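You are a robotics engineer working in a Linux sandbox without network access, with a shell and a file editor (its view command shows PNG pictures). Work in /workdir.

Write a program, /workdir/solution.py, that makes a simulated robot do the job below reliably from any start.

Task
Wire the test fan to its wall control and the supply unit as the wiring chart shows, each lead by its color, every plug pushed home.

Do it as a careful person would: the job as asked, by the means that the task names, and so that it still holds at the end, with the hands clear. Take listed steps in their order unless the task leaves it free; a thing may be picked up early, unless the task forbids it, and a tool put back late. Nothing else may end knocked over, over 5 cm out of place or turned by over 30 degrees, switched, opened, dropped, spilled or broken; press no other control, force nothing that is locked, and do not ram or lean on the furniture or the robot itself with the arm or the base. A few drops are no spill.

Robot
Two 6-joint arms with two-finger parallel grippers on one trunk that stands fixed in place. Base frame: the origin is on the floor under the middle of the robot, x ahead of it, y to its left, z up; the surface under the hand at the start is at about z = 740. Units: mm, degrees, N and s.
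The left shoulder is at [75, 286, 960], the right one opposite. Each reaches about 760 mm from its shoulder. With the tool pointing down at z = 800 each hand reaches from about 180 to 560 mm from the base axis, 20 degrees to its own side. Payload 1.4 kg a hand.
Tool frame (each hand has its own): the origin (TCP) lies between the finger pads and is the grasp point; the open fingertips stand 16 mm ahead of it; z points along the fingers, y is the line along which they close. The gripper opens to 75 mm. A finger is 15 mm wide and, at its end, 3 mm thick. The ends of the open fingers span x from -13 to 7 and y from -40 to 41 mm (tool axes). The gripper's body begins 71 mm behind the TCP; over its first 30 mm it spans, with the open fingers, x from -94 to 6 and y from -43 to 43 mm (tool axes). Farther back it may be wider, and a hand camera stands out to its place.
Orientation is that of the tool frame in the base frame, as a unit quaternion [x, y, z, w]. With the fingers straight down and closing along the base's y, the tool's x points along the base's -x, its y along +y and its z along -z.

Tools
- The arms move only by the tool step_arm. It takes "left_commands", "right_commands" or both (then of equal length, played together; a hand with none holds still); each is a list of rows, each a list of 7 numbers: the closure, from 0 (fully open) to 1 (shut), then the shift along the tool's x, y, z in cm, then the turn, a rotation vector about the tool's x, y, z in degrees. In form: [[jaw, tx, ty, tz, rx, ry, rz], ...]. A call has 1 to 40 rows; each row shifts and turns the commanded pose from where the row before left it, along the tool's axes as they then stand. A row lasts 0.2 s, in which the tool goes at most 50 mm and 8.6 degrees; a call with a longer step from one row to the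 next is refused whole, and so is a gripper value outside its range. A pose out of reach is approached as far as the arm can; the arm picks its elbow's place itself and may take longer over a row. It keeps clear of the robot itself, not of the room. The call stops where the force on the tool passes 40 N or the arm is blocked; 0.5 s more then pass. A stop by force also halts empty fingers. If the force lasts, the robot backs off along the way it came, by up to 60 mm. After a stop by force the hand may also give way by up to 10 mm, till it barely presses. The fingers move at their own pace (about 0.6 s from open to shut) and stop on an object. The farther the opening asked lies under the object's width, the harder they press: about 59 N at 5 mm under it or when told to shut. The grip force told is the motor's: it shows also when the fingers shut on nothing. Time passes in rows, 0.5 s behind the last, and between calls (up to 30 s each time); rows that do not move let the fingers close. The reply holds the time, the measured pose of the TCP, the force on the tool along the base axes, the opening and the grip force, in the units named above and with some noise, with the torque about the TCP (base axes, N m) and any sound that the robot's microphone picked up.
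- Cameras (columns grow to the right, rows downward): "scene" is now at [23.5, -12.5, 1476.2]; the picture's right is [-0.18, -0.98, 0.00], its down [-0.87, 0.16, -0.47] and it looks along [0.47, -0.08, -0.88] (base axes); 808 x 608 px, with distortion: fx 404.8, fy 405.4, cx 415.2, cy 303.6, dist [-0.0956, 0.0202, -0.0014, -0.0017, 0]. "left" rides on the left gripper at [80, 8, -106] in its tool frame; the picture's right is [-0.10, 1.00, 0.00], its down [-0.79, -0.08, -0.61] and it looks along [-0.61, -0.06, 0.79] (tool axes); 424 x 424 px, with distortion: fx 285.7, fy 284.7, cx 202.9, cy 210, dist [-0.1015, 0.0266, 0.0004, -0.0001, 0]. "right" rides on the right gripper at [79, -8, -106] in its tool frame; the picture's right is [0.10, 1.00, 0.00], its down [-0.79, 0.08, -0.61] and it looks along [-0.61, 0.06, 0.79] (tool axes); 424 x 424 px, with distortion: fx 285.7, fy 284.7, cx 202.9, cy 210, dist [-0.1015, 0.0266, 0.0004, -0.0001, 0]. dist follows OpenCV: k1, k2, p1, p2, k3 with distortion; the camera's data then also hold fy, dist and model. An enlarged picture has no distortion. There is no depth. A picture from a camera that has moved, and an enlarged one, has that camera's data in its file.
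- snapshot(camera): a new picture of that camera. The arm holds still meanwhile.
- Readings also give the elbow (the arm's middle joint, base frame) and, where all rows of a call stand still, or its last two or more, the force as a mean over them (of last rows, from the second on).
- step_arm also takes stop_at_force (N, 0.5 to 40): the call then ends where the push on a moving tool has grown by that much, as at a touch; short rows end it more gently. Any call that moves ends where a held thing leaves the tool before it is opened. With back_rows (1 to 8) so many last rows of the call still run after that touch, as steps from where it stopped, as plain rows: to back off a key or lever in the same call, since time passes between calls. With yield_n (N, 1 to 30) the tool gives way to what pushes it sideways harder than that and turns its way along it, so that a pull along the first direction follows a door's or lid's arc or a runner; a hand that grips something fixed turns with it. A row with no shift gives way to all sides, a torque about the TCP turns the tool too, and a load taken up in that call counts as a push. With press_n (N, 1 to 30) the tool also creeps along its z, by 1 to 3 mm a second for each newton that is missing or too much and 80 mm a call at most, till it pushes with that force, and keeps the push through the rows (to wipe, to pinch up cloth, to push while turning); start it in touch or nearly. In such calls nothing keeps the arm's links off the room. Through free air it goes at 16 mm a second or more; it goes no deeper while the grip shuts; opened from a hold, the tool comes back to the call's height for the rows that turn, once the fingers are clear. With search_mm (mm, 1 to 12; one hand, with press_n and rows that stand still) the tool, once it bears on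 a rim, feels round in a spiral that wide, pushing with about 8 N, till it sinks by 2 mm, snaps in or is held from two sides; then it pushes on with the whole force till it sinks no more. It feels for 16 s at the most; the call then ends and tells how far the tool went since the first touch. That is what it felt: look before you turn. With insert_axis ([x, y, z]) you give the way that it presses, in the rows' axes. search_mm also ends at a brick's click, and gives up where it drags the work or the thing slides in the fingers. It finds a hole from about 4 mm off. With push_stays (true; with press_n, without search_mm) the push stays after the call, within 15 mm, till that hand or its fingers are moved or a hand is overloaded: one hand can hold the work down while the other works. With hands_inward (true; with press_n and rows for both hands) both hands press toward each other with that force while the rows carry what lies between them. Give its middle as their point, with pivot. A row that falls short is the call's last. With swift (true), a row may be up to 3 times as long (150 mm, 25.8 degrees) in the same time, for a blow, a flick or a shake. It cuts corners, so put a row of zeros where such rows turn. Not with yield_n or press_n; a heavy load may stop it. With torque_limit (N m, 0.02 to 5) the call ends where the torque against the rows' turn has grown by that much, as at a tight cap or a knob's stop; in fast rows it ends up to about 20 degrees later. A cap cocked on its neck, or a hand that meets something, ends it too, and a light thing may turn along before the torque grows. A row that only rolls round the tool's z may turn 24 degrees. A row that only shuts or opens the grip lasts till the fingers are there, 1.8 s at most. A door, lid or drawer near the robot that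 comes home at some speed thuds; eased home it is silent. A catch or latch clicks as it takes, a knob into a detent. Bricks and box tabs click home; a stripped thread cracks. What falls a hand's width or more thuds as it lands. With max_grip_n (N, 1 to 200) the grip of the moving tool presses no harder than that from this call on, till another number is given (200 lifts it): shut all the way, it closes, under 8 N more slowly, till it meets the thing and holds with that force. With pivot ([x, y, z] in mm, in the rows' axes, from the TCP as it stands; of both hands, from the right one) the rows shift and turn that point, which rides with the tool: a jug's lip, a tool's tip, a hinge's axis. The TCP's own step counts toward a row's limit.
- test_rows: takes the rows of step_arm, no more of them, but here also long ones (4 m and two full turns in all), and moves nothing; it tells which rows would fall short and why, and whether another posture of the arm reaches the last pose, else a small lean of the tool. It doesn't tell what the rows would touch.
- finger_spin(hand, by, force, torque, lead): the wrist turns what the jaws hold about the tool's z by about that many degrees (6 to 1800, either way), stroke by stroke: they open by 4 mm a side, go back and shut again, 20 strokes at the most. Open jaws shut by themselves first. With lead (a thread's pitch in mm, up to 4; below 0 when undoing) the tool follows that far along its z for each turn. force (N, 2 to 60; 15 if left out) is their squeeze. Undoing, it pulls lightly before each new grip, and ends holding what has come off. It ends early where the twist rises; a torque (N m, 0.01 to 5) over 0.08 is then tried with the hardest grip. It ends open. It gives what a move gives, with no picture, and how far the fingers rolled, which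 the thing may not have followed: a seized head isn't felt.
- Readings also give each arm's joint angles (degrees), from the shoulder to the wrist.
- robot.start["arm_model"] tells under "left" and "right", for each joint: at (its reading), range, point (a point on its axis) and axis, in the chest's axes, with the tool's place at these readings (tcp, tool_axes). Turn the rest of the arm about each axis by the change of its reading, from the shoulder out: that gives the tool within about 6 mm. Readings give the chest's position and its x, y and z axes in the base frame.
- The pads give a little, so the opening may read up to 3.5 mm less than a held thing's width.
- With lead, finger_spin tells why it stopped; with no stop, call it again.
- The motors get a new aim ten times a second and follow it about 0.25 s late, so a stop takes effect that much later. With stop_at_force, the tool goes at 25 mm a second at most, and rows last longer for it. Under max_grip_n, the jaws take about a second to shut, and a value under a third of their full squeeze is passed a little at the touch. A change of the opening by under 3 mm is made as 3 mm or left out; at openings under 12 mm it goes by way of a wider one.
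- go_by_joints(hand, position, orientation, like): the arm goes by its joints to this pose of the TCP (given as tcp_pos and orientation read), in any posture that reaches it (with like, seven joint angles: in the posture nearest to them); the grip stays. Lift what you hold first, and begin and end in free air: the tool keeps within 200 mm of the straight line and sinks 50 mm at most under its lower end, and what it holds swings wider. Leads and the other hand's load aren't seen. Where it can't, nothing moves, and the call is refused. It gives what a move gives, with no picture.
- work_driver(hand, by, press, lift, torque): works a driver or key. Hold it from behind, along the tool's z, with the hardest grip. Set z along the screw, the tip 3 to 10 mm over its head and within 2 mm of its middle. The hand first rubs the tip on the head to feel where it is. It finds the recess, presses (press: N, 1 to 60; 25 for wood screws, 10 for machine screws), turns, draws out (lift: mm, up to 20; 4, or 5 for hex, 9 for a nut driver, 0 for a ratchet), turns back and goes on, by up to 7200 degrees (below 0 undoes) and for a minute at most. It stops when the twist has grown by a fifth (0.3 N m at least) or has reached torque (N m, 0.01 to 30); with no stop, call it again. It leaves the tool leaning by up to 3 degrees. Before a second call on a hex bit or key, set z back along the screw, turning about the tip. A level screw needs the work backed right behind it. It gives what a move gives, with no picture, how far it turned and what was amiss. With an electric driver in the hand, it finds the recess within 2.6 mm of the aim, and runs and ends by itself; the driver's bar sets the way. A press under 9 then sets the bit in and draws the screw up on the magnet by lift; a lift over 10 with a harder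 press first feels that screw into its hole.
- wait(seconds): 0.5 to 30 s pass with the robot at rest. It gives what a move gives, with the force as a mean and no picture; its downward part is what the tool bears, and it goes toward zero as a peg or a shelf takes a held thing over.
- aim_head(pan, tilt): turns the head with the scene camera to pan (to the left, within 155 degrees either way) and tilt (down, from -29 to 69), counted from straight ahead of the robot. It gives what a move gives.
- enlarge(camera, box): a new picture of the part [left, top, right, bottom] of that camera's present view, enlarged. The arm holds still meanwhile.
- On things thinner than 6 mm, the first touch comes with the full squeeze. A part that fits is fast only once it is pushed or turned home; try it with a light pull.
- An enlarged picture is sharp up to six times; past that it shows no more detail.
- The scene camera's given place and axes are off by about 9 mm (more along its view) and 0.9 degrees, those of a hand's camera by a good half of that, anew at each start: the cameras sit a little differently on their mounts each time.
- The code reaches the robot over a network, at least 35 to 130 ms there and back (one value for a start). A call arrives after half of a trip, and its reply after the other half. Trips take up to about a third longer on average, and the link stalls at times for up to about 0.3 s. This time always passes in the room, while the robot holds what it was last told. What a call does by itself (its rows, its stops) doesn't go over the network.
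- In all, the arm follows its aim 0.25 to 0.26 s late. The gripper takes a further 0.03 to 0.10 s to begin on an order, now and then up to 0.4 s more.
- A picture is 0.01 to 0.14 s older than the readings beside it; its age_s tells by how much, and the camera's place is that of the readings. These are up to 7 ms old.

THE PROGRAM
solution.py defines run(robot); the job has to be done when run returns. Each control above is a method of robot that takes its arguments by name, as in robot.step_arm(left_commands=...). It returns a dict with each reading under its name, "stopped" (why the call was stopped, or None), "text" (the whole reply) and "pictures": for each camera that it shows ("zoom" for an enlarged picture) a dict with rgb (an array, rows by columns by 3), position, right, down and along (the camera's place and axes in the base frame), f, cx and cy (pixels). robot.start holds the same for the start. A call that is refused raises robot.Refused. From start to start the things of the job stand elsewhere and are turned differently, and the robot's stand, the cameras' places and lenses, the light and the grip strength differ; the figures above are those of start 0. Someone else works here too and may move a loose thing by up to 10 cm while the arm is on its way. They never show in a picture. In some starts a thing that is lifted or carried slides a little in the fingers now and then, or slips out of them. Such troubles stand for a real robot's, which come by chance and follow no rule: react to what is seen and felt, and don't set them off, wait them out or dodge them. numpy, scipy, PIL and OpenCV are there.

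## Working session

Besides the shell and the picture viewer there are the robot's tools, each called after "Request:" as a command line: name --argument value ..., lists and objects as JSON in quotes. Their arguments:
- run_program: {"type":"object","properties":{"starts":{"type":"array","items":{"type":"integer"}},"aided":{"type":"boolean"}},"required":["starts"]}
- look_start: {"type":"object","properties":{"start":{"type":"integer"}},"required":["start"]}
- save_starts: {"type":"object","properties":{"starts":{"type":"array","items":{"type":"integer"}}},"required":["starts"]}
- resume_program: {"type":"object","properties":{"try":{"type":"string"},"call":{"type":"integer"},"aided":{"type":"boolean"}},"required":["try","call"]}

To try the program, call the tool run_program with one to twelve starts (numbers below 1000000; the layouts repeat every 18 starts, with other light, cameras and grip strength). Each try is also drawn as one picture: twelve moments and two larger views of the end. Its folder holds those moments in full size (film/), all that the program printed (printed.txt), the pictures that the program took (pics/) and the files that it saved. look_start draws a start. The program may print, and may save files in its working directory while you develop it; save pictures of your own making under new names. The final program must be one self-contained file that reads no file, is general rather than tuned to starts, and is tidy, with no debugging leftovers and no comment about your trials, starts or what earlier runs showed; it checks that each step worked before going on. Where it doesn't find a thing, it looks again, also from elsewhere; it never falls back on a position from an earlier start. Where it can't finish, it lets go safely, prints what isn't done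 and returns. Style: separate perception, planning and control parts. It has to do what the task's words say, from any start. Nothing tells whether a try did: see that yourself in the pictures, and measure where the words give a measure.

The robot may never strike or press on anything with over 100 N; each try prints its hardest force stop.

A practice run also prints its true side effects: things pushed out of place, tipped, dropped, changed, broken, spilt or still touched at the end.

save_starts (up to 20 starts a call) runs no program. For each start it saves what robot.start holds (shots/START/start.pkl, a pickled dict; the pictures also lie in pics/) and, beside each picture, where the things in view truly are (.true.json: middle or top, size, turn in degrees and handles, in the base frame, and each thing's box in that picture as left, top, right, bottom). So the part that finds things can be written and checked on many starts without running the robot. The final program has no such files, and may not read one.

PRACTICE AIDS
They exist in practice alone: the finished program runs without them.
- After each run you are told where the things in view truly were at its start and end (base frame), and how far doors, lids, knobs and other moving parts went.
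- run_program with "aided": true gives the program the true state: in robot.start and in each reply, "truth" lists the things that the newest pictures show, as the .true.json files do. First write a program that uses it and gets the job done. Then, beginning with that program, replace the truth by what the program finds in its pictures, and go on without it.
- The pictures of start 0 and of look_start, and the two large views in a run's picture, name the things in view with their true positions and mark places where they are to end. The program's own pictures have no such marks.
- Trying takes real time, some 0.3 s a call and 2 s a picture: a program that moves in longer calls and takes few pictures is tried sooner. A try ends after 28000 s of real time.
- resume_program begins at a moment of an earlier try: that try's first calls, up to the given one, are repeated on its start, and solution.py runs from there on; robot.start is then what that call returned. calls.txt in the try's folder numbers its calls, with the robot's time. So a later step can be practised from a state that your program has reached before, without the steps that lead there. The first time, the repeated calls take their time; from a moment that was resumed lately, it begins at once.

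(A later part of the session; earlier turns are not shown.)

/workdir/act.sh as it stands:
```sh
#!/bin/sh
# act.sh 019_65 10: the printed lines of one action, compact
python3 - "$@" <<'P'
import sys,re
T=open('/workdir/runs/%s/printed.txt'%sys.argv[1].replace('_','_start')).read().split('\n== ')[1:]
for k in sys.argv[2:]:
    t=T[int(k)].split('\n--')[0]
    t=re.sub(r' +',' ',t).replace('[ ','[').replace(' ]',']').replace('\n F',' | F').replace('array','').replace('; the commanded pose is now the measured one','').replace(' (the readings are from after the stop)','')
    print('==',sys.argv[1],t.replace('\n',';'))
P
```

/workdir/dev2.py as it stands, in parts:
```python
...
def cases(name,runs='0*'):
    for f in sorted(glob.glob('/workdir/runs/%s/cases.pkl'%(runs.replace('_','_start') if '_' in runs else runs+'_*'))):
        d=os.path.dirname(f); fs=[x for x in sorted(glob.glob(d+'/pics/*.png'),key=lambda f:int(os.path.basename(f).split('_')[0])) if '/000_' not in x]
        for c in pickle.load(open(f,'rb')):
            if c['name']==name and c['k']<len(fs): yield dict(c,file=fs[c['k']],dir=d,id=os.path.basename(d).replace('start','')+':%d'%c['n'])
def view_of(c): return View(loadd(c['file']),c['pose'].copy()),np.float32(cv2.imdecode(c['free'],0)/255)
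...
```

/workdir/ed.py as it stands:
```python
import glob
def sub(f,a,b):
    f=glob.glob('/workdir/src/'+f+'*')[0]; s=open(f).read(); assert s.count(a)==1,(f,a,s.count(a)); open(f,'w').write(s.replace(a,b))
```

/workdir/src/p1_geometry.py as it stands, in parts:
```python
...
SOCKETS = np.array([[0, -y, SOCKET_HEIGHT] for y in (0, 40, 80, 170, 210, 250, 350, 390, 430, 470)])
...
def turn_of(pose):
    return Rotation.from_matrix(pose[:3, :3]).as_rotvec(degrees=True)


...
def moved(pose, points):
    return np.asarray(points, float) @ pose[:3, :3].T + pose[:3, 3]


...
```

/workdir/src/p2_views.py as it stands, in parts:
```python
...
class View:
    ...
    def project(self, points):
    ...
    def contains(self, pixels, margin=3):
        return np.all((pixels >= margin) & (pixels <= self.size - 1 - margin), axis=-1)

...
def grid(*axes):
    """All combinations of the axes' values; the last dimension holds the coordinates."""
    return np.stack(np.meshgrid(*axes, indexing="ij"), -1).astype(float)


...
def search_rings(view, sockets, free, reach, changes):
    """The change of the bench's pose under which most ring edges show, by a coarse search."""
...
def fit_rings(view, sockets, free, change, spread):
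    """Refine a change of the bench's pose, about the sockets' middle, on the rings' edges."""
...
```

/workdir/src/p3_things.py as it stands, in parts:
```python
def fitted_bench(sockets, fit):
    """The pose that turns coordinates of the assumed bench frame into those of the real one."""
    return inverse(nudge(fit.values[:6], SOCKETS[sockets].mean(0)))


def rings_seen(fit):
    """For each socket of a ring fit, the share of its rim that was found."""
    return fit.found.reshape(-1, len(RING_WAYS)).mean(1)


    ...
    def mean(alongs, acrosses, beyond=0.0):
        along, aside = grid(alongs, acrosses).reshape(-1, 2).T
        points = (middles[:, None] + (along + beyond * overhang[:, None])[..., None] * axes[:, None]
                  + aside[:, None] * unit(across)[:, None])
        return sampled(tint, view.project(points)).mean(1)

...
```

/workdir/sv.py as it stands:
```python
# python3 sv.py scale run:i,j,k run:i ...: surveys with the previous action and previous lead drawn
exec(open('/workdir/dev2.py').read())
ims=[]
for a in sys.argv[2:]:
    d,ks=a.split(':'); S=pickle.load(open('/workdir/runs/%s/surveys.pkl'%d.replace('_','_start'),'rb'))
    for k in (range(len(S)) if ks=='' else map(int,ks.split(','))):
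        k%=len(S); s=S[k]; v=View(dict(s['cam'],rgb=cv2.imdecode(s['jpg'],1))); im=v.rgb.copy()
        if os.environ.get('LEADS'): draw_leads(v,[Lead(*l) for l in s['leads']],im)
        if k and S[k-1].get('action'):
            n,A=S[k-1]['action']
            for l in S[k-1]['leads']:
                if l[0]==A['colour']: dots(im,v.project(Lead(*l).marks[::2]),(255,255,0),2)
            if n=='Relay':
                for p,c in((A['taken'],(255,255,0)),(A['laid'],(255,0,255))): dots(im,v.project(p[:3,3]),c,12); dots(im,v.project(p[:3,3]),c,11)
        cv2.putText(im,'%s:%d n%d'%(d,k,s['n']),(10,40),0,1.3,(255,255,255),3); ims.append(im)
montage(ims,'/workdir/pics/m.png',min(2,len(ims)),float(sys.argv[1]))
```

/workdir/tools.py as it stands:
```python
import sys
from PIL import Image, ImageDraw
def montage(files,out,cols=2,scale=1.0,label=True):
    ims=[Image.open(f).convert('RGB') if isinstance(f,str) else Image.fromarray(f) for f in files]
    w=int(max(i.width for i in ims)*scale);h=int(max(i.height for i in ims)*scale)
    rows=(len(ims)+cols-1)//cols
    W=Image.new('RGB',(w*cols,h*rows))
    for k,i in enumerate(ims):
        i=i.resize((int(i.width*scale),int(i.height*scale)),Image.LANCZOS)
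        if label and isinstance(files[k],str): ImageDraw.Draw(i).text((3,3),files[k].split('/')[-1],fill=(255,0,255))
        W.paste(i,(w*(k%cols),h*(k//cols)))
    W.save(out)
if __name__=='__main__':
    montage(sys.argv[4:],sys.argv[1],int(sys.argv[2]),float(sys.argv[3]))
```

```bash
cd /workdir && cat src/p2_views.py; cat dev2.py | head -80; cat pv.py
```

```text
# ======================================================================================
# Perception
# ======================================================================================

class View:
    """A picture, its lens and the camera's pose in the frame that the caller works in."""

    def __init__(self, picture, pose=None):
        self.rgb = np.asarray(picture["rgb"])
        self.log = np.log(self.rgb.astype(np.float32) + 12)
        self.size = np.array(self.rgb.shape[1::-1])
        self.focus = np.array([picture["f"], picture.get("fy", picture["f"])], float)
        self.centre = np.array([picture["cx"], picture["cy"]], float)
        self.distortion = np.array(picture.get("dist", np.zeros(5)), float)
        axes = np.column_stack([picture[name] for name in ("right", "down", "along")])
        self.given_pose = pose_of(picture["position"], Rotation.from_matrix(axes).as_matrix())
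        self.pose = self.given_pose if pose is None else pose
        self.local_level = cv2.blur(self.rgb.mean(2, dtype=np.float32), (41, 41)) + 20
        self.vivids = {}

    def vivid(self, sigma):
        """The smoothed logarithm of the picture, with its colours enhanced."""
        if sigma not in self.vivids:
            image = blurred(self.log, sigma)
            self.vivids[sigma] = image + 1.5 * (image - image.mean(2, keepdims=True))
        return self.vivids[sigma]

    def even(self, sigma):
        """The smoothed picture, divided by its local brightness."""
        return blurred(self.rgb.astype(np.float32), sigma) / self.local_level[..., None]

    def project(self, points):
        local = (np.asarray(points, float) - self.pose[:3, 3]) @ self.pose[:3, :3]
        depth = np.maximum(local[..., 2], 1.0)
        x, y = np.clip(local[..., 0] / depth, -3, 3), np.clip(local[..., 1] / depth, -3, 3)
        k1, k2, p1, p2, k3 = self.distortion
        r2 = x * x + y * y
        gain = 1 + r2 * (k1 + r2 * (k2 + r2 * k3))
        bent = [x * gain + 2 * p1 * x * y + p2 * (r2 + 2 * x * x),
                y * gain + p1 * (r2 + 2 * y * y) + 2 * p2 * x * y]
        return np.stack(bent, -1) * self.focus + self.centre

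    def rays(self, pixels):
        flat = ((np.asarray(pixels, float) - self.centre) / self.focus).reshape(-1, 1, 2)
        flat = cv2.undistortPoints(flat, np.eye(3), self.distortion).reshape(-1, 2)
        return unit(np.column_stack([flat, np.ones(len(flat))]) @ self.pose[:3, :3].T)

    def at_height(self, pixels, height):
        rays = self.rays(pixels)
        return self.pose[:3, 3] + rays * (height - self.pose[2, 3]) / np.minimum(rays[:, 2:], -0.05)

    def pixels_per_mm(self, point):
        return self.focus[0] / max(moved(inverse(self.pose), point)[2], 1.0)

    def contains(self, pixels, margin=3):
        return np.all((pixels >= margin) & (pixels <= self.size - 1 - margin), axis=-1)

    def beside(self, solids):
        """A mask that is 0 on the convex solids, each given by its corners, and 1 elsewhere."""
        free = np.ones(self.rgb.shape[:2], np.float32)
        for solid in solids:
            cv2.fillConvexPoly(free, cv2.convexHull(np.rint(self.project(solid)).astype(np.int32)), 0)
        return free

    def box_around(self, points):
        """The box to enlarge for these points: the picture's shape, six times at the most."""
        pixels = self.project(points)
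        low, high = pixels.min(0), pixels.max(0)
        half = np.clip(np.max((high - low) / self.size), 1 / 6, 1) * self.size / 2
        middle = np.clip((low + high) / 2, half, self.size - half)
        return [int(round(v)) for v in (*(middle - half), *(middle + half))]


def blurred(image, sigma):
    return cv2.GaussianBlur(image, (0, 0), sigma)


def sampled(image, pixels):
    """The image's values at sub-pixel places, given as an array of any shape."""
    flat = np.asarray(pixels, np.float32).reshape(-1, 2)
    padded = np.resize(flat, (len(flat) // 256 + 1, 256, 2))
    values = cv2.remap(image, padded, None, cv2.INTER_LINEAR, borderMode=cv2.BORDER_REPLICATE)
    return values.reshape((-1,) + image.shape[2:])[:len(flat)].reshape(np.shape(pixels)[:-1] + image.shape[2:])


def grid(*axes):
    """All combinations of the axes' values; the last dimension holds the coordinates."""
    return np.stack(np.meshgrid(*axes, indexing="ij"), -1).astype(float)


def box_corners(centre, half):
    return np.asarray(centre) + grid(*[(-1, 1)] * 3).reshape(-1, 3) * half


@dataclass
class Fit:
    """The result of fit_outline; found tells for each point whether an edge lies on it."""
    values: np.ndarray
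    spread: np.ndarray
    used: np.ndarray
    found: np.ndarray

    @property
    def support(self):
        return self.found.sum() / max(self.used.sum(), 1)


def fit_outline(image, outline, values, prior, spread, reaches, faint):
    """Move a model's outline onto the image's edges by robust least squares.

    outline(values) gives the pixels, their outward normals and which of them to use. An image
    of one channel must rise outward at the edges; in a colour image any change counts.
    """
    values, spread = np.array(values, float), np.asarray(spread, float)
    for reach in reaches:
        pixels, normals, used = outline(values)
        steps = np.arange(-reach - 1, reach + 1.01, 0.25)
        profile = sampled(image, pixels[:, None] + steps[:, None] * normals[:, None])
        slope, steps = (profile[:, 8:] - profile[:, :-8]) / 2, steps[4:-4]
        slope = length(slope) / np.sqrt(3) if slope.ndim == 3 else slope
        is_peak = np.zeros(slope.shape, bool)
        is_peak[:, 1:-1] = (slope[:, 1:-1] >= slope[:, :-2]) & (slope[:, 1:-1] > slope[:, 2:])
        merit = np.sqrt(np.maximum(slope, 0)) * is_peak * np.exp(-0.5 * (steps / reach) ** 2)
        best = merit.argmax(1)
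        strength = (slope * is_peak)[np.arange(len(best)), best]
        trust = used * np.clip(strength / faint - 0.5, 0, 1)
        slopes = np.column_stack([np.sum((outline(values + step)[0] - pixels) * normals, 1) / 0.01
                                  for step in np.eye(len(values)) * 0.01])
        change, tolerance = np.zeros(len(values)), 0.25 * reach
        for _ in range(5):
            miss = steps[best] - slopes @ change
            weight = trust / (tolerance ** 2 + miss ** 2) ** 2 * tolerance ** 2
            information = slopes.T @ (slopes * weight[:, None]) + np.diag(spread ** -2.0)
            change = np.linalg.solve(information, slopes.T @ (weight * steps[best]) + (prior - values) / spread ** 2)
        values += change
    found = (trust > 0.5) & (np.abs(miss) < 2 * tolerance)
    return Fit(values, np.sqrt(np.diag(np.linalg.inv(information))), used, found)


def image_normals(view, points, tangents, outward):
    """The pixels of points on a curve, and the curve's normals there in the picture."""
    pixels = view.project(points)
    along = unit(view.project(points + 0.05 * tangents) - pixels)
    normals = along[:, ::-1] * (1, -1)
    side = np.sum((view.project(points + 0.05 * outward) - pixels) * normals, 1)
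    return pixels, normals * np.where(side < 0, -1, 1)[:, None]


# ---------------------------------------- sockets -------------------------------------

RING_WAYS = np.array([[0, np.cos(a), np.sin(a)] for a in np.radians(np.arange(0, 360, 10))])


def search_rings(view, sockets, free, reach, changes):
    """The change of the bench's pose under which most ring edges show, by a coarse search."""
    pivot = SOCKETS[sockets].mean(0)
    ys = np.arange(SOCKETS[sockets, 1].min() - reach - 12, SOCKETS[sockets, 1].max() + reach + 13)
    zs = SOCKET_HEIGHT + np.arange(-reach - 12, reach + 13)
    face = grid([0], ys, zs)[0]
    grey = blurred(view.log.mean(2), max(0.6, 0.4 * view.pixels_per_mm(pivot)))
    offsets = grid(np.arange(-12, 13), np.arange(-12, 13))
    ring = unit(offsets) * np.exp(-0.5 * (length(offsets) - RING_RADIUS) ** 2)[..., None]
    ring = (ring / length(ring).sum()).astype(np.float32)
    best_score, best_change = -np.inf, None
    for change in changes:
        pixels = view.project(moved(nudge(change, pivot), face))
        slope = np.stack(np.gradient(blurred(sampled(grey, pixels), 0.7)), -1)
        slope *= (view.contains(pixels) * sampled(free, pixels) / (length(slope) + 0.025))[..., None]
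        response = sum(cv2.filter2D(slope[..., k], -1, ring[..., k]) for k in range(2))
        response = blurred(cv2.dilate(np.maximum(response, 0) ** 2, np.ones((3, 3))), 1.0)
        starts = np.rint(SOCKETS[sockets, 1] - ys[0] - reach).astype(int)
        total = sum(response[k:k + 2 * reach + 1, 12:-12] for k in starts)
        if total.max() > best_score:
            found = np.array([reach, *np.unravel_index(total.argmax(), total.shape)]) - reach
            best_score = total.max()
            best_change = change + np.r_[turn(change[3:])[:3, :3] @ found, 0, 0, 0]
    return best_change


def fit_rings(view, sockets, free, change, spread):
    """Refine a change of the bench's pose, about the sockets' middle, on the rings' edges."""
    pivot = SOCKETS[sockets].mean(0)
    outward = np.tile(RING_WAYS, (len(sockets), 1))
    rims = np.repeat(SOCKETS[sockets], len(RING_WAYS), 0) + RING_RADIUS * outward
    scale = view.pixels_per_mm(pivot)

    def outline(values):
        pose = nudge(values[:6], pivot)
        ways = outward @ pose[:3, :3].T
        points = moved(pose, rims) + values[6] * ways
        pixels, normals = image_normals(view, points, np.cross(pose[:3, 0], ways), ways)
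        return pixels, normals, view.contains(pixels) & (sampled(free, pixels) > 0.99)

    reaches = [max(2.0, mm * scale) for mm in (3.5, 2.5, 1.8, 1.2, 0.8, 0.6, 0.6)]
    grey = blurred(view.log.mean(2), max(0.7, 0.3 * scale))
    return fit_outline(grey, outline, np.r_[change, 0], 0, np.r_[spread, 0.1], reaches, 0.02)


import sys,glob,os,pickle,json,time; sys.path.insert(0,"/workdir")
for _f in sorted(glob.glob('/workdir/src/p*.py')): exec(compile(open(_f).read(),_f,'exec'))
from PIL import Image
from tools import montage
np.set_printoptions(precision=2,suppress=True,linewidth=170)
def loadd(f):
    f=f.replace('.png','').replace('.json','')
    d=json.load(open(f+'.json')); d['rgb']=np.array(Image.open(f+'.png').convert('RGB')); return d
def rpose(r,h): return pose_of(r[h+'_tcp_pos'],Rotation.from_quat(r[h+'_orientation']).as_matrix())
def dots(im,px,col,r=0):
    for p in np.reshape(px,(-1,2)):
        if r: cv2.circle(im,(int(round(p[0])),int(round(p[1]))),r,col,1)
        elif 0<=round(p[0])<im.shape[1] and 0<=round(p[1])<im.shape[0]: im[int(round(p[1])),int(round(p[0]))]=col
def oldlog(d):
    L=pickle.load(open(d+'/log.pkl','rb')); fs=[f for f in sorted(glob.glob(d+'/pics/*.png')) if '/000_' not in f]; r=None;k=0
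    for i,(n,kw,rep,cmd) in enumerate(L):
        if 'left_tcp_pos' in rep: r=rep
        if n in('snapshot','enlarge'): yield fs[k],kw['camera'],r,cmd; k+=1
if os.path.exists('/workdir/pics/m.png'): os.remove('/workdir/pics/m.png')
def mount_of(s,h):
    st=pickle.load(open(f'/workdir/shots/{s}/start.pkl','rb'))
    v=View(st['pictures'][h]); v.pose=inverse(rpose(st,h)@shift(HEEL))@v.given_pose
    return fit_camera_mount(v,st[h+'_width'])
def up(v,k=2,gain=1):
    return cv2.resize(np.clip(v.rgb*float(gain),0,255).astype(np.uint8),None,fx=k,fy=k,interpolation=cv2.INTER_CUBIC)
class Replay:
    """plays a logged run back to the program"""
    class Refused(Exception): pass
    class End(BaseException): pass
    def __init__(s,d,stop=None):
        s.d=d; s.L=pickle.load(open(d+'/log.pkl','rb')); s.i=0; s.stop=stop
        if os.path.exists(d+'/start.pkl'): s.start=pickle.load(open(d+'/start.pkl','rb'))
        else: s.start=pickle.load(open('/workdir/shots/%s/start.pkl'%d.split('start')[-1],'rb'))
        s.fs=[f for f in sorted(glob.glob(d+'/pics/*.png'),key=lambda f:int(os.path.basename(f).split('_')[0])) if '/000_' not in f]; s.k=0
    def __getattr__(s,name):
        def f(**k):
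            if s.i>=len(s.L) or s.i==s.stop: raise Replay.End()
            n,kw,rep,_=s.L[s.i]; s.i+=1
            if n!=name: print('replay diverges at',s.i,n,name); raise Replay.End()
            if rep is None: raise s.Refused('logged refusal')
            rep=dict(rep)
            if n in('snapshot','enlarge'):
                s.file=s.fs[s.k]; s.k+=1
                rep['pictures']={c:dict(d,rgb=np.array(Image.open(s.file).convert('RGB'))) for c,d in rep['pictures'].items()}
            return rep
        return f
COL=dict(green=(0,255,0),white=(255,0,255),black=(255,255,0),red=(0,255,255),blue=(255,128,0))
def draw_leads(v,leads,im=None):
    im=v.rgb.copy() if im is None else im
    for l in leads:
        dots(im,v.project(l.cord[::2]),COL[l.colour],1)
        for e in l.loose:
            if l.plugs[e] is not None: a,b=np.int32(v.project(moved(l.plugs[e],[(-30,0,0),(14,0,0)]))); cv2.arrowedLine(im,tuple(a),tuple(b),COL[l.colour],2,tipLength=.3)
            else: dots(im,v.project(l.cord[-e]),COL[l.colour],14)
    return im
def describe(a):
    n=type(a).__name__
    if n=='Relay': return '%s %s %s at %s op %d lean %s by %s yaw %.0f'%(n,a.hand,a.colour,a.taken[:2,3].round(),a.opening,np.degrees(np.arcsin(a.taken[2,:2])).round(),(a.laid-a.taken)[:2,3].round(),turn_of(a.laid@inverse(a.taken))[2])
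    return '%s %s %s ->%d roll %d'%(n,a.hand,a.colour,a.socket,a.roll)+(' from %s %.0f'%(a.plug[:2,3].round(),heading(a.plug[:3,0])) if n=='PlugIn' else '')

def sub(f,a,b):
    f=glob.glob('/workdir/src/'+f+'*')[0]; s=open(f).read(); assert s.count(a)==1,(f,a,s.count(a)); open(f,'w').write(s.replace(a,b))
def cases(name,runs='0*'):
    for f in sorted(glob.glob('/workdir/runs/%s/cases.pkl'%(runs.replace('_','_start') if '_' in runs else runs+'_*'))):
        d=os.path.dirname(f); fs=[x for x in sorted(glob.glob(d+'/pics/*.png'),key=lambda f:int(os.path.basename(f).split('_')[0])) if '/000_' not in x]
        for c in pickle.load(open(f,'rb')):
            if c['name']==name and c['k']<len(fs): yield dict(c,file=fs[c['k']],dir=d,id=os.path.basename(d).replace('start','')+':%d'%c['n'])
def view_of(c): return View(loadd(c['file']),c['pose'].copy()),np.float32(cv2.imdecode(c['free'],0)/255)
def label(im,t,s=.6): cv2.putText(im,t,(3,int(28*s)),0,s,(0,0,0),3); cv2.putText(im,t,(3,int(28*s)),0,s,(255,255,0),1); return im

def planner_at(name,refind=False):
    d,k=name.split(':'); d='/workdir/runs/'+d.replace('_','_start'); S=pickle.load(open(d+'/surveys.pkl','rb')); s=S[int(k)]
    p=s if 'base' in s else S[int(k)-1]; st=pickle.load(open(d+'/start.pkl','rb'))
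    arms={h:Calibration(Kinematics(st,h)) for h in HANDS if p['steady'][h].any()}
    for h,a in arms.items(): a.base=p['base']; a.steady=p['steady'][h]
    leads=[Lead(*l) for l in s['leads']]; gaps={x:0 for l in leads for x in l.sockets if x is not None}
    v=View(dict(s['cam'],rgb=cv2.imdecode(s['jpg'],1)))
    if refind: leads=find_leads(v,v.beside([]),{x:WIRING[x] for x in gaps})
    return Planner(arms,WIRING,leads,gaps,History()),v

# python3 pv.py cols scale 015_1:55,57 ...: pictures by call number, with recorded fits drawn
exec(open('/workdir/dev2.py').read())
ims=[]
for a in sys.argv[3:]:
    r,ns=a.split(':'); C={c['n']:c for nm in('sight_plug','sight_leads','fit_plug_in_hand','find_sockets','track_sockets') for c in cases(nm,r)}
    for n in map(int,ns.split(',')):
        c=C[min(C,key=lambda k:abs(k-n))]; v,free=view_of(c); im=np.uint8(np.clip(v.rgb*(120/v.rgb.mean()),0,255)); res=c['result']
        if c['name'] in('sight_plug','fit_plug_in_hand'):
            if res is not None: px,_,sh=plug_outline(v,res); dots(im,px[sh],(0,255,0),1)
        elif c['name']=='sight_leads':
            w=np.zeros(3) if res is None else res
            for l in c['args'][0]: dots(im,v.project(Lead(*l).marks+w),COL[l[0]],2)
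            dots(im,v.project(c['args'][2]+w),(255,255,255),12)
        else:
            if res is not None: v.pose=res@v.pose
            dots(im,v.project(SOCKETS[:,None]+9*RING_WAYS[::3]),(255,0,0) if res is None else (0,255,0),1)
        ims.append(label(im,c['id'][4:]+(' None' if res is None else ''),.8))
montage(ims,'/workdir/pics/m.png',int(sys.argv[1]),float(sys.argv[2]))
```

```bash
cd /workdir && sed -n 1,132p src/p1_geometry.py | grep -n -A30 "SOCKET" | head -60; python3 pv.py 3 1 020_95:7,10,13,17,20,23
```

```text
30:SOCKET_HEIGHT, RING_RADIUS = 44.0, 9.0
31:SOCKETS = np.array([[0, -y, SOCKET_HEIGHT] for y in (0, 40, 80, 170, 210, 250, 350, 390, 430, 470)])
32:UNIT_SOCKETS = ([0, 1, 2], [3, 4, 5], [6, 7, 8, 9])  # the supply unit, the wall control and the fan
33-WIRING = ("green", "white", "black", "black", "red", "blue", "blue", "white", "red", "green")
34-UNIT_HEIGHT, UNIT_DEPTH = 85.0, 60.0
35-# Centres and half sizes of the supply unit, the wall control, its knobs, the fan, its blades and its hub.
36-FIXTURES = np.array([[(30, -40, 42.5), (30, 64, 42.5)], [(30, -210, 42.5), (30, 64, 42.5)],
37-                     [(35, -210, 91), (14, 44, 6)], [(30, -410, 42.5), (30, 88, 42.5)],
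38-                     [(30, -410, 97), (20, 95, 12)], [(30, -410, 106), (30, 30, 21)]])
39-CHART_SPACE, WALL_SPACE = [(250, -250, 140), (130, 450, 140)], [(0, -1020, 0), (2000, 300, 2000)]
40-ROBOT_BODY = np.array([155, 422, 846])  # how far it reaches from the base frame's origin
41-LABEL_CENTRE, LABEL_SIZE = np.array([30.0, -40.0, UNIT_HEIGHT]), (100.0, 40.0)
42-
43-PIN_LENGTH, PIN_RADIUS = 14.0, 1.5
44-BODY_LENGTH, BODY_RADIUS = 30.0, 6.0
45-SLEEVE_LENGTH, SLEEVE_RADII = 11.0, (4.4, 2.8)
46-PLUG_TAIL = -X * (BODY_LENGTH + SLEEVE_LENGTH)
47-CORD_RADIUS, CORD_STEP = 2.0, 4.0
48-CORD_LENGTHS = {"black": 340, "blue": 340, "red": 420, "white": 520, "green": 600}
49:CORD_ARCH = (0, 30, 165, 230), (SOCKET_HEIGHT, 39, 9, CORD_RADIUS)  # a cord's heights, so far from a seated plug
50-
51-HEEL = np.array([6.0, 0.0, 16.0])
52-FULL_OPENING = 75.0
53-
54-
55-def unit(vector):
56-    vector = np.asarray(vector, float)
57-    return vector / np.maximum(np.linalg.norm(vector, axis=-1, keepdims=True), 1e-12)
58-
59-
60-def length(vector):
61-    return np.linalg.norm(vector, axis=-1)
62-
63-
64-def pose_of(position, rotation):
65-    pose = np.eye(4)
66-    pose[:3, :3], pose[:3, 3] = rotation, position
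67-    return pose
68-
69-
70-def shift(vector):
71-    return pose_of(vector, np.eye(3))
72-
73-
74-def turn(rotation_vector):
75-    """A turn about the origin; the vector's length is the angle."""
76-    return pose_of(0, cv2.Rodrigues(np.radians(np.asarray(rotation_vector, float)))[0])
77-
78-
79-def turn_of(pose):
```

View /workdir/pics/m.png

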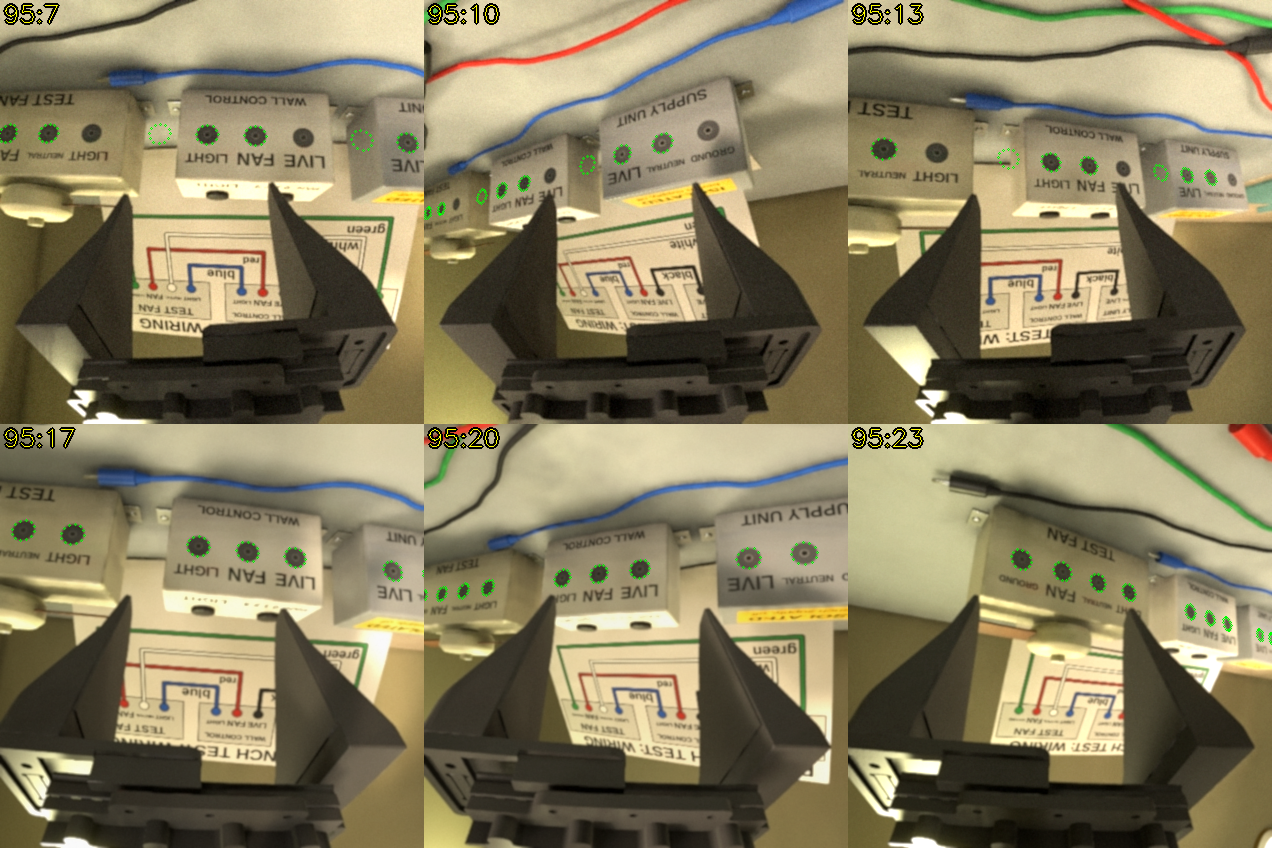

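```bash
cd /workdir && cat > exp/t_alias.py <<'EOF'
exec(open('/workdir/dev2.py').read())
def fs(view, free, reach):
    sockets = np.flatnonzero(view.contains(view.project(SOCKETS), -25-reach))
    if len(sockets) < 2: return None,None,None
    r=min(reach,40)
    changes = grid(np.linspace(-0.5, 0.5, 7) * reach, [0], [0], np.linspace(-0.15, 0.15, 7) * reach, [0],
                   np.linspace(-0.1, 0.1, 3) * r).reshape(-1, 6)
    spread = np.repeat((0.5, 0.15), 3) * r
    fit = fit_rings(view, sockets, free, search_rings(view, sockets, free, reach, changes), spread)
    return fitted_bench(sockets, fit),fit,sockets
for run in sys.argv[1:]:
  for c in cases('find_sockets',run):
    if c['args'][0]!=35: continue
    v,free=view_of(c); t=time.time(); r,fit,s=fs(v,free,60)
    p=SOCKETS[4]; o=None if c['result'] is None else (moved(c['result'],p)-p).round(0)
    used=fit.used.reshape(-1,36).mean(1); seen=rings_seen(fit)
    print(c['id'],o,(moved(r,p)-p).round(0),turn_of(r).round(1),'sup %.2f'%fit.support,'seen',(seen>.4).sum(),'missing',((used>.8)&(seen<.3)).sum(),'%.1fs'%(time.time()-t))
EOF
python3 exp/t_alias.py 019 020
```

```text
019_60:7 [-2. 10. -8.] [-2. 10. -8.] [-0.   1.1  3.3] sup 1.00 seen 6 missing 0 2.0s
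019_60:17 [-6.  6. -1.] [-6.  6. -1.] [ 0.8 -0.6  3.1] sup 1.00 seen 7 missing 0 2.0s
019_62:7 [-3. 11.  3.] [-3. 11.  3.] [-2.5  0.5  0.6] sup 1.00 seen 7 missing 0 2.1s
019_62:15 [  2. -17. -23.] [  2. -17. -23.] [-3.8  4.5 -1.6] sup 1.00 seen 7 missing 0 1.9s
019_63:7 [-5. 10. -5.] [-5. 10. -5.] [1.  1.1 0.4] sup 1.00 seen 7 missing 0 2.1s
019_63:17 [-6.  1. -2.] [-6.  1. -2.] [0.2 1.  0. ] sup 1.00 seen 6 missing 0 1.9s
019_65:7 [ -4. -36.  19.] [ -4. -36.  20.] [-1.3 -3.9 -1.2] sup 1.00 seen 7 missing 0 2.1s
019_65:17 [ -1. -35.  -5.] [ -1. -35.  -5.] [-3.2  0.7 -0.7] sup 1.00 seen 7 missing 0 1.9s
019_66:7 [-9. 17. -1.] [-9. 17. -1.] [-2.  -0.2  3.4] sup 1.00 seen 7 missing 0 2.0s
019_66:17 [ -8.  -8. -17.] [ -8.  -8. -17.] [-5.5  4.1  4. ] sup 1.00 seen 7 missing 0 1.8s
019_67:7 [ 15.  22. -17.] [ 15.  22. -17.] [1.1 4.6 1.4] sup 1.00 seen 6 missing 0 1.9s
019_67:17 [ 18. -12. -18.] [ 18. -12. -18.] [-4.6  2.9  1.9] sup 1.00 seen 6 missing 0 2.0s
019_70:7 [-3. -4. -1.] [-3. -4. -1.] [ 0.8  1.3 -0.1] sup 1.00 seen 7 missing 0 2.0s
019_70:17 [ -3. -15.  -8.] [ -3. -15.  -8.] [-1.1  1.5  0.3] sup 1.00 seen 7 missing 0 1.9s
019_71:7 [ 0. -0. -1.] [ 0. -0. -1.] [ 0.5 -0.1 -0.4] sup 1.00 seen 7 missing 0 2.0s
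019_71:17 [-2.  0.  1.] [-2.  0.  1.] [ 2.6  0.6 -1. ] sup 1.00 seen 6 missing 0 1.9s
019_73:7 [-14.   1.  -6.] [-14.   1.  -6.] [ 0.8  1.6 -0.7] sup 1.00 seen 7 missing 0 2.0s
019_73:17 [-13. -24. -12.] [-13. -24. -12.] [-3.9  2.4  0.5] sup 1.00 seen 7 missing 0 1.9s
019_74:7 [-12.  -7.  -1.] [-12.  -7.  -1.] [ 1.2  0.6 -0.6] sup 1.00 seen 7 missing 0 2.0s
019_74:17 [-10. -14.  -6.] [-10. -14.  -6.] [-0.7  2.6  1.2] sup 1.00 seen 7 missing 0 2.1s
019_76:8 [-6.  7. -3.] [-6.  7. -3.] [-1.2  1.2  1.4] sup 1.00 seen 7 missing 0 1.9s
019_77:7 [-6. -6.  8.] [-6. -6.  8.] [-6.2 -1.1  3.1] sup 1.00 seen 7 missing 0 2.1s
019_77:17 [-6.  9.  5.] [-6.  9.  5.] [-0.5 -1.4  1.7] sup 1.00 seen 7 missing 0 2.0s
020_109:7 [ 4. 18. -7.] [ 4. 18. -7.] [0.8 2.4 0.9] sup 1.00 seen 7 missing 0 2.2s
020_109:17 [  5.  -7. -13.] [  5.  -7. -13.] [-3.8  3.   1.7] sup 1.00 seen 6 missing 0 2.0s
020_112:8 [-15.  -7.  -2.] [-15.  -7.  -2.] [-1.1  0.8  1.2] sup 1.00 seen 8 missing 0 2.1s
020_64:7 [ -6.  11. -10.] [ -6.  11. -10.] [ 1.1  2.2 -0.4] sup 1.00 seen 7 missing 0 2.1s
020_64:17 [-2. -3. -1.] [-2. -3. -1.] [-3.5 -0.1  1.4] sup 1.00 seen 8 missing 0 2.1s
020_72:7 [  3. -18.   6.] [  2. -18.   6.] [-3.1 -1.8  0.1] sup 1.00 seen 6 missing 0 2.2s
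020_72:17 [ 7. -4. -0.] [ 7. -4. -0.] [-0.1  0.2  0.3] sup 1.00 seen 6 missing 0 2.1s
020_75:7 [  3.  -4. -10.] [  3.  -4. -10.] [3.5 1.9 0.3] sup 1.00 seen 7 missing 0 2.2s
020_75:17 [  6. -28.  -4.] [  6. -28.  -4.] [-3.1  0.9  1.5] sup 1.00 seen 7 missing 0 2.1s
020_78:7 [ 6. 19. -8.] [ 6. 19. -8.] [-0.1  0.7  2.1] sup 1.00 seen 6 missing 0 2.2s
020_78:17 [ 2. 14. -2.] [ 2. 14. -2.] [0.6 0.6 1.7] sup 1.00 seen 7 missing 0 2.1s
020_81:7 [ 0. -7. -6.] [ 0. -7. -6.] [ 1.1  1.1 -0.4] sup 1.00 seen 7 missing 0 2.2s
020_81:17 [ -0. -16.  -2.] [ -0. -16.  -2.] [ 0.2  1.2 -0.5] sup 1.00 seen 6 missing 0 2.1s
020_84:7 [-2.  9. -1.] [-2.  9. -1.] [-2.   0.2  3.4] sup 1.00 seen 6 missing 0 2.1s
020_84:17 [ -1. -18. -19.] [ -1. -18. -19.] [-5.3  5.1  2.6] sup 1.00 seen 7 missing 0 2.1s
020_88:7 [-5. -1. -2.] [-5. -1. -2.] [ 0.8 -0.3 -0.1] sup 1.00 seen 7 missing 0 2.2s
020_88:17 [ -5. -12.  -7.] [ -5. -12.  -7.] [-1.   1.7  0.1] sup 1.00 seen 8 missing 0 2.2s
020_91:7 [-5. 12. -7.] [-5. 12. -7.] [0.9 0.9 0. ] sup 1.00 seen 6 missing 0 2.2s
020_91:17 [ -3. -14. -12.] [ -3. -14. -12.] [-3.9  2.4  0.9] sup 1.00 seen 7 missing 0 2.2s
020_94:8 [-10. -10.  -2.] [-10. -10.  -2.] [-0.9  0.4  0.9] sup 1.00 seen 6 missing 0 2.0s
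020_95:7 [19. -6.  7.] [ 19. -46.   7.] [-6.  -0.8  2.2] sup 1.00 seen 7 missing 0 2.0s
020_95:17 [ 20. -33.   4.] [ 20. -33.   4.] [-0.7  0.4  1. ] sup 1.00 seen 6 missing 0 2.0s
```

```bash
cd /workdir && cat > /tmp/e.py <<'EOF'
import sys; sys.path.insert(0,'/workdir')
from ed import sub
sub('p3','''    """From a whole picture of a hand camera, the correction of its pose; None if unsure."""
    sockets = np.flatnonzero(view.contains(view.project(SOCKETS), -25))
    if len(sockets) < 2:
        return None
    changes = grid(np.linspace(-0.5, 0.5, 7) * reach, [0], [0], np.linspace(-0.15, 0.15, 7) * reach, [0],
                   np.linspace(-0.1, 0.1, 3) * reach).reshape(-1, 6)
    spread = np.repeat((0.5, 0.15), 3) * reach
    fit = fit_rings(view, sockets, free, search_rings(view, sockets, free, reach, changes), spread)
    return fitted_bench(sockets, fit) if np.sum(rings_seen(fit) > 0.4) >= 2 and fit.support > 0.5 else None
''','''    """From a whole picture of a hand camera, the correction of its pose; None if unsure.

    In a wide search nearly all rings must show, lest each be taken for its neighbour.
    """
    sockets = np.flatnonzero(view.contains(view.project(SOCKETS), -1.5 * reach))
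    if len(sockets) < 2:
        return None
    spread = np.repeat((0.5, 0.15), 3) * min(reach, 55)
    changes = grid(np.linspace(-1, 1, 7), [0], [0], np.linspace(-1, 1, 7), [0], (-0.6, 0, 0.6)).reshape(-1, 6) * spread
    fit = fit_rings(view, sockets, free, search_rings(view, sockets, free, reach, changes), spread)
    sure = np.sum(rings_seen(fit) > 0.4) >= 2 and fit.support > (0.85 if reach > 20 else 0.5)
    return fitted_bench(sockets, fit) if sure else None
''')
sub('p9','19 if arm.hand in self.oriented else 35','19 if arm.hand in self.oriented else 75')
sub('p5','2.5, 2.5, 2.5, 11, 10, 4]','2.5, 2.5, 2.5, 11, 13, 4]')
EOF
python3 /tmp/e.py; ./act.sh 020_109 5 6 7 8 | fold -w 4000
```

```text
== 020_109 199 t264 PlugIn left red ->8 roll -30 from [-91. -339.] -1; 202 sight (([4.9, 1.8, 0.]), ([0., 0., -0.])); 204 sight (([6.4, -1.1, 0.]), ([0., 0., -0.])); 208 touch z 2.5 lag -7.8; 209 in hand [1. 0.3 -0.2] [0. 1.7 -0.4]; width 10.6; 210 learn 4 [-0.4 -1.7 -2.4] [0. 0. 0.]; 213 learn 0.5 [-0.5 0.4 1.] [0.1 0.8 -0.3]; 214 in hand [1.5 0.3 0.2] [-0. 2.1 0.5]; 216 in hand [0.1 0.4 0.3] [-0. 3.2 -0.5]; 217 d -19.8 [0.8 -2.6] rear [2.6 2.1] lag 4; 219 d -14.4 [0.5 -0.5] rear [1.9 3.1] lag 2; 221 d -11.5 [-1.1 0.2] rear [0.2 3.2] lag 2; 223 d -8.4 [0.4 0.5] rear [1.5 3.] lag 3; 225 d -5.2 [1.1 -0.1] rear [1.9 1.8] lag 3; 227 d -3.4 [1.3 -0.8] rear [2.1 0.8] lag 3; 229 d -2.2 [-0.7 -0.7] rear [0.1 0.5] lag 3; 231 d -0.5 [0.7 0.1] rear [1.3 1.] lag 3; 233 d 0.4 [0.1 0.4] rear [0.7 1.3] lag 4; 235 d 0.9 [0.2 0.5] rear [0.7 1.4] lag 6 | F [4.5 -0.2 -0.6] ; 237 d 2.4 [0.3 0.6] rear [0.2 0.2] lag 26 | F [4.5 -0.5 -1.1] ; 239 d 2.4 [0.3 0.6] rear [0.2 0.2] lag 26 | F [4.5 -0.7 -1.7] ; 241 d 2.5 [0.3 0.6] rear [0.3 0.2] lag 23 | F [4.5 -1. -2.2] ; 243 d 2.4 [0.2 0.6] rear [0.2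 0.1] lag 21 | F [4.5 -1. -2.8] ; 245 d 2.5 [0.2 0.6] rear [0.2 0.1] lag 17 | F [4.5 -1.2 -3.4] ; 247 d 2.5 [0.1 0.6] rear [0.1 0.1] lag 15 | F [9. 0. 0.] ; 249 d 5.1 [0.4 1.1] rear [0.2 -0.1] lag 61 | F [12. 0. 0.] ; 251 d 6.5 [0.6 1.4] rear [0.3 0.] lag 82 | F [15. 0. 0.] ; 253 d 7.3 [0.6 1.6] rear [0.3 0.2] lag 101 | F [18. 0. 0.] ; 255 d 7.6 [0.6 1.7] rear [0.2 0.3] lag 119 | F [20. 0. 0.] ; 257 d 7.9 [0.7 1.8] rear [0.4 0.3] lag 129 | F [22. 0. 0.] ; 259 d 8.7 [0.8 2.1] rear [0.3 0.5] lag 140 | F [24. 0. 0.] ; 261 d 8.9 [0.8 2.1] rear [0.4 0.6] lag 150 | F [26. 0. 0.] ; 263 d 9.2 [0.8 2.2] rear [0.3 0.7] lag 159;At socket 9: the left arm didn't get there: stopped in row 2 (left hand): the force on the tool passed its limit at 40 N.; 267 d 4.9 [0.4 2.] rear [0.8 2.3] lag -0; LEFT 8 NOT snapped 4.9; gaps - - - - -2.0 - - - 4.0 -
== 020_109 282 t337 PushHome right red ->8 roll -50 gap 4.0; 284 learn 0.5 [1.6 1.4 -1.2] [0.3 -0.4 0.3]; 287 learn 0.5 [-0.1 1.4 0.5] [-0.2 0.2 -0.1]; width 10.6; 292 d 10.2 [0.1 1.2] rear [0.2 -1.2] lag 2 | F [9. 0. 0.] ; 294 d 10.5 [-0.6 2.1] rear [-0.2 -0.2] lag 38 | F [12. 0. 0.] ; 296 d 11.1 [-0.7 2.] rear [-0.6 -0.4] lag 49 | F [15. 0. 0.] ; 298 d 10.7 [-0.6 2.1] rear [-0.5 -0.2] lag 60 | F [18. 0. 0.] ; 300 d 11.3 [-0.7 2.] rear [-0.7 -0.4] lag 70 | F [20. 0.1 0.] ; 302 d 11.3 [-0.6 2.1] rear [-0.7 -0.3] lag 77 | F [22. 0.1 0.1] ; 304 d 11.4 [-0.7 2.1] rear [-0.8 -0.4] lag 84 | F [24. 0.2 0.1] ; 306 d 11.2 [-0.6 2.1] rear [-0.8 -0.2] lag 91 | F [26. 0.3 0.1] ; 308 d 11.2 [-0.6 2.1] rear [-0.7 -0.2] lag 97 | F [28. 0.3 0.2] ; 310 d 11.2 [-0.7 2.1] rear [-0.7 -0.2] lag 103 | F [30. 0.3 0.2] ; 312 d 11.1 [-0.6 2.1] rear [-0.7 -0.1] lag 109 | F [32. 0.3 0.2] ; 314 d 11.1 [-0.7 2.1] rear [-0.8 -0.2] lag 114;At socket 9: the right arm didn't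 get there: stopped in row 2 (right hand): the force on the tool passed its limit at 40 N.; 318 d 8.1 [-0.3 1.4] rear [-1.1 0.1] lag 0; LEFT 8 NOT snapped 8.1; gaps - - - - -1.5 - - - 4.0 -
== 020_109 330 t380 PushHome right red ->8 roll 50 gap 4.0; 332 learn 0.5 [0.6 0.6 -0.2] [-0.1 0.2 -0.4]; 335 learn 0.5 [0.2 -1. -0.1] [0.2 -0.1 -0.3]; width 10.6; 341 d 11.3 [-0.4 3.9] rear [-0.4 1.2] lag -1 | F [9. 0. 0.] ; 343 d 9.3 [-0.3 2.2] rear [-0. 0.] lag 44 | F [12. 0. 0.] ; 345 d 9.9 [-0.2 2.3] rear [0.2 0.2] lag 58 | F [15. 0. 0.] ; 347 d 10.1 [-0.2 2.3] rear [0.2 0.2] lag 71 | F [18. 0. 0.] ; 349 d 10.5 [-0.3 2.5] rear [0.3 0.3] lag 81 | F [20. 0. 0.] ; 351 d 11.2 [-0.2 2.6] rear [0.4 0.3] lag 89 | F [22. 0. 0.] ; 353 d 10.9 [-0.3 2.6] rear [0.4 0.4] lag 96 | F [24. 0. 0.] ; 355 d 10.9 [-0.3 2.6] rear [0.4 0.4] lag 103 | F [26. 0. 0.] ; 357 d 11.3 [-0.2 2.6] rear [0.4 0.3] lag 109;At socket 9: the right arm didn't get there: stopped in row 2 (right hand): the arm was blocked.; 361 d 11.3 [-0.2 2.5] rear [0.8 0.6] lag -0; LEFT 8 NOT snapped 11.3; gaps - - - - -2.0 - - - 3.5 -
== 020_109 373 t424 PushHome left red ->8 roll -30 gap 3.5; 375 learn 0.5 [0. 0.8 -0.9] [0.1 0.8 -0.2]; 378 learn 0.5 [-1.4 -1. -0.7] [0. 0.2 -0.1]; width 10.6; 383 d 10.4 [0.9 0.8] rear [0.1 -1.5] lag 3 | F [9. 0. 0.] ; 385 d 10.9 [0.7 2.3] rear [-0.3 0.1] lag 64 | F [12. 0. 0.] ; 387 d 10.8 [0.7 2.3] rear [-0.3 0.2] lag 86 | F [15. 0. 0.] ; 389 d 10.9 [0.8 2.4] rear [-0.2 0.1] lag 105 | F [18. 0. 0.] ; 391 d 10.9 [0.7 2.4] rear [-0.2 0.2] lag 123 | F [20. 0. 0.] ; 393 d 10.9 [0.7 2.4] rear [-0.3 0.2] lag 135 | F [22. 0. 0.] ; 395 d 11.2 [0.8 2.5] rear [-0.2 0.1] lag 146 | F [24. 0. 0.] ; 397 d 12.0 [0.8 2.4] rear [-0.4 -0.] lag 155 | F [26. 0. 0.] ; 399 d 12.0 [0.8 2.4] rear [-0.2 0.1] lag 165;At socket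 9: the left arm didn't get there: stopped in row 2 (left hand): the force on the tool passed its limit at 40 N.; 403 track_sockets None; 403 d -3.1 [-7. -7.9] rear [-6.3 -5.3] lag -0; LEFT 8 NOT snapped -2.9; gaps - - - - -1.5 - - - 4.5 -
```

```bash
cd /workdir && python3 pv.py 4 0.8 020_109:209,214,216,233,263,284,287,314
```

```text
(no output)
```

View /workdir/pics/m.png

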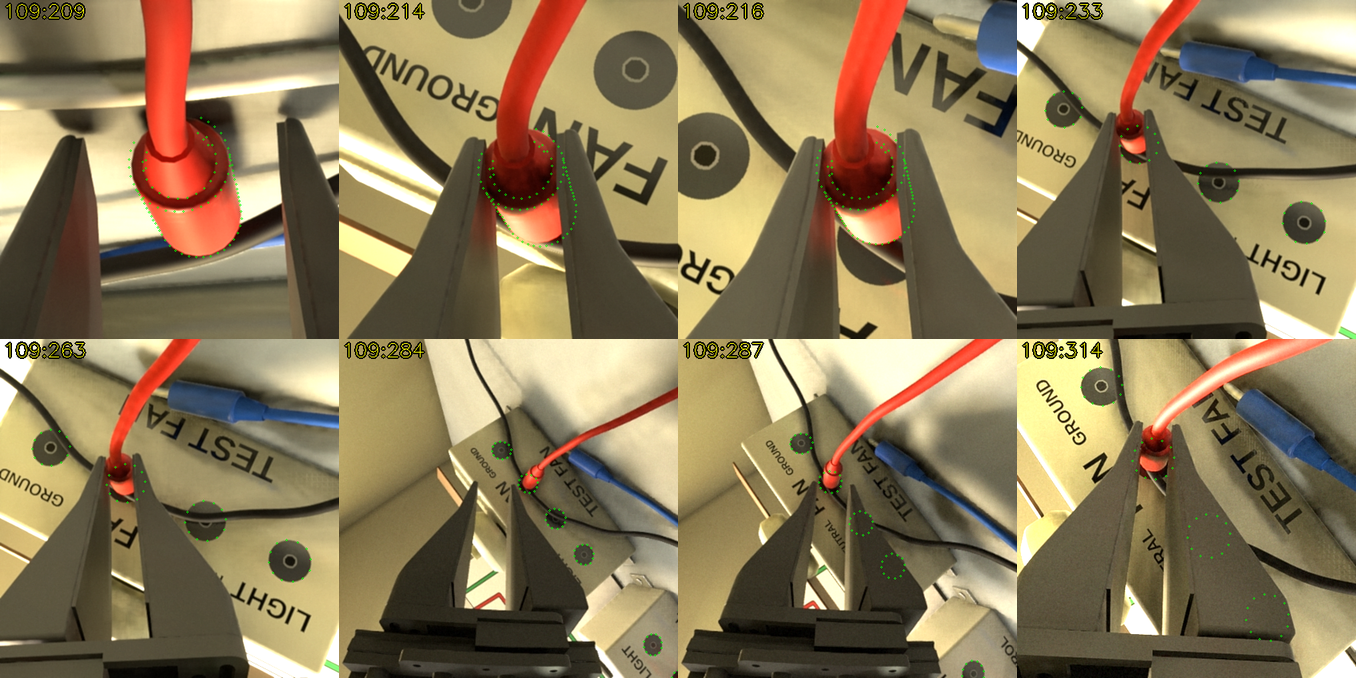

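```bash
cd /workdir; sed -n 118,165p src/p6_planner.py; LEADS=1 python3 sv.py 0.55 020_91:0,1,2,3,4,5,6,8
```

```text
        self.tried, self.misses, self.latest = Counter(), [], None

    def note(self, action):
        self.latest = action.colour
        if isinstance(action, Relay):
            self.tried.update([action.colour, (Relay, action.colour)])
        else:
            self.tried.update([action.colour, (type(action), action.socket), (action.hand, action.socket, np.sign(action.roll))])


def from_edge(points):
    """How far points lie inside the bench's front and right edges."""
    return np.minimum(points[..., 0] - BENCH_FRONT, points[..., 1] - BENCH_RIGHT)


class Chain:
    """A lead as a chain of links that drag on the bench and resist bending; its end links are the plugs."""
    LINK, LIFTED, STIFFNESS, STEPS = 24.0, 150.0, 250.0 ** 2, 8

    def __init__(self, lead):
        cord, unseen = lead.cord * (1, 1, 0), [end for end in lead.loose if lead.plugs[end] is None]
        hidden = over(CORD_LENGTHS[lead.colour], arc_lengths(cord)[-1]) / max(len(unseen), 1)
        ways = [unit(part[0] - part[5]) if plug is None else plug[:3, 0] for part, plug in zip((cord, cord[::-1]), lead.plugs)]
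        cord = np.array([cord[0] + (0 in unseen) * hidden * ways[0], *cord, cord[-1] + (1 in unseen) * hidden * ways[1]])
        arcs = arc_lengths(cord)
        nodes = np.column_stack([np.interp(np.linspace(0, arcs[-1], int(arcs[-1] / self.LINK) + 2), arcs, axis) for axis in cord.T])
        self.nodes = np.array([nodes[0] - PLUG_TAIL[0] * ways[0], *nodes, nodes[-1] - PLUG_TAIL[0] * ways[1]])
        self.drags = [2 if socket is None else 300 for socket in lead.sockets]

    @property
    def overhanging(self):
        return from_edge(self.nodes) < -15

    def left_hanging(self, link, ways):
        """How much still hangs off the bench after a link is moved by these ways; its weight draws it straight out."""
        arcs = arc_lengths(self.nodes)
        return over(np.abs(arcs - arcs[link])[self.overhanging].max(initial=0), from_edge(self.middle(link) + ways))

    def middle(self, link):
        return self.nodes[link:link + 2].mean(0)

    @staticmethod
    def plug(nodes, end):
        front, tail = (nodes[..., -1, :], nodes[..., -2, :]) if end else (nodes[..., 0, :], nodes[..., 1, :])
        return level_pose(front * (1, 1, 0) + Z * BODY_RADIUS, heading(front - tail))

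    @staticmethod
    def bends(nodes):
```

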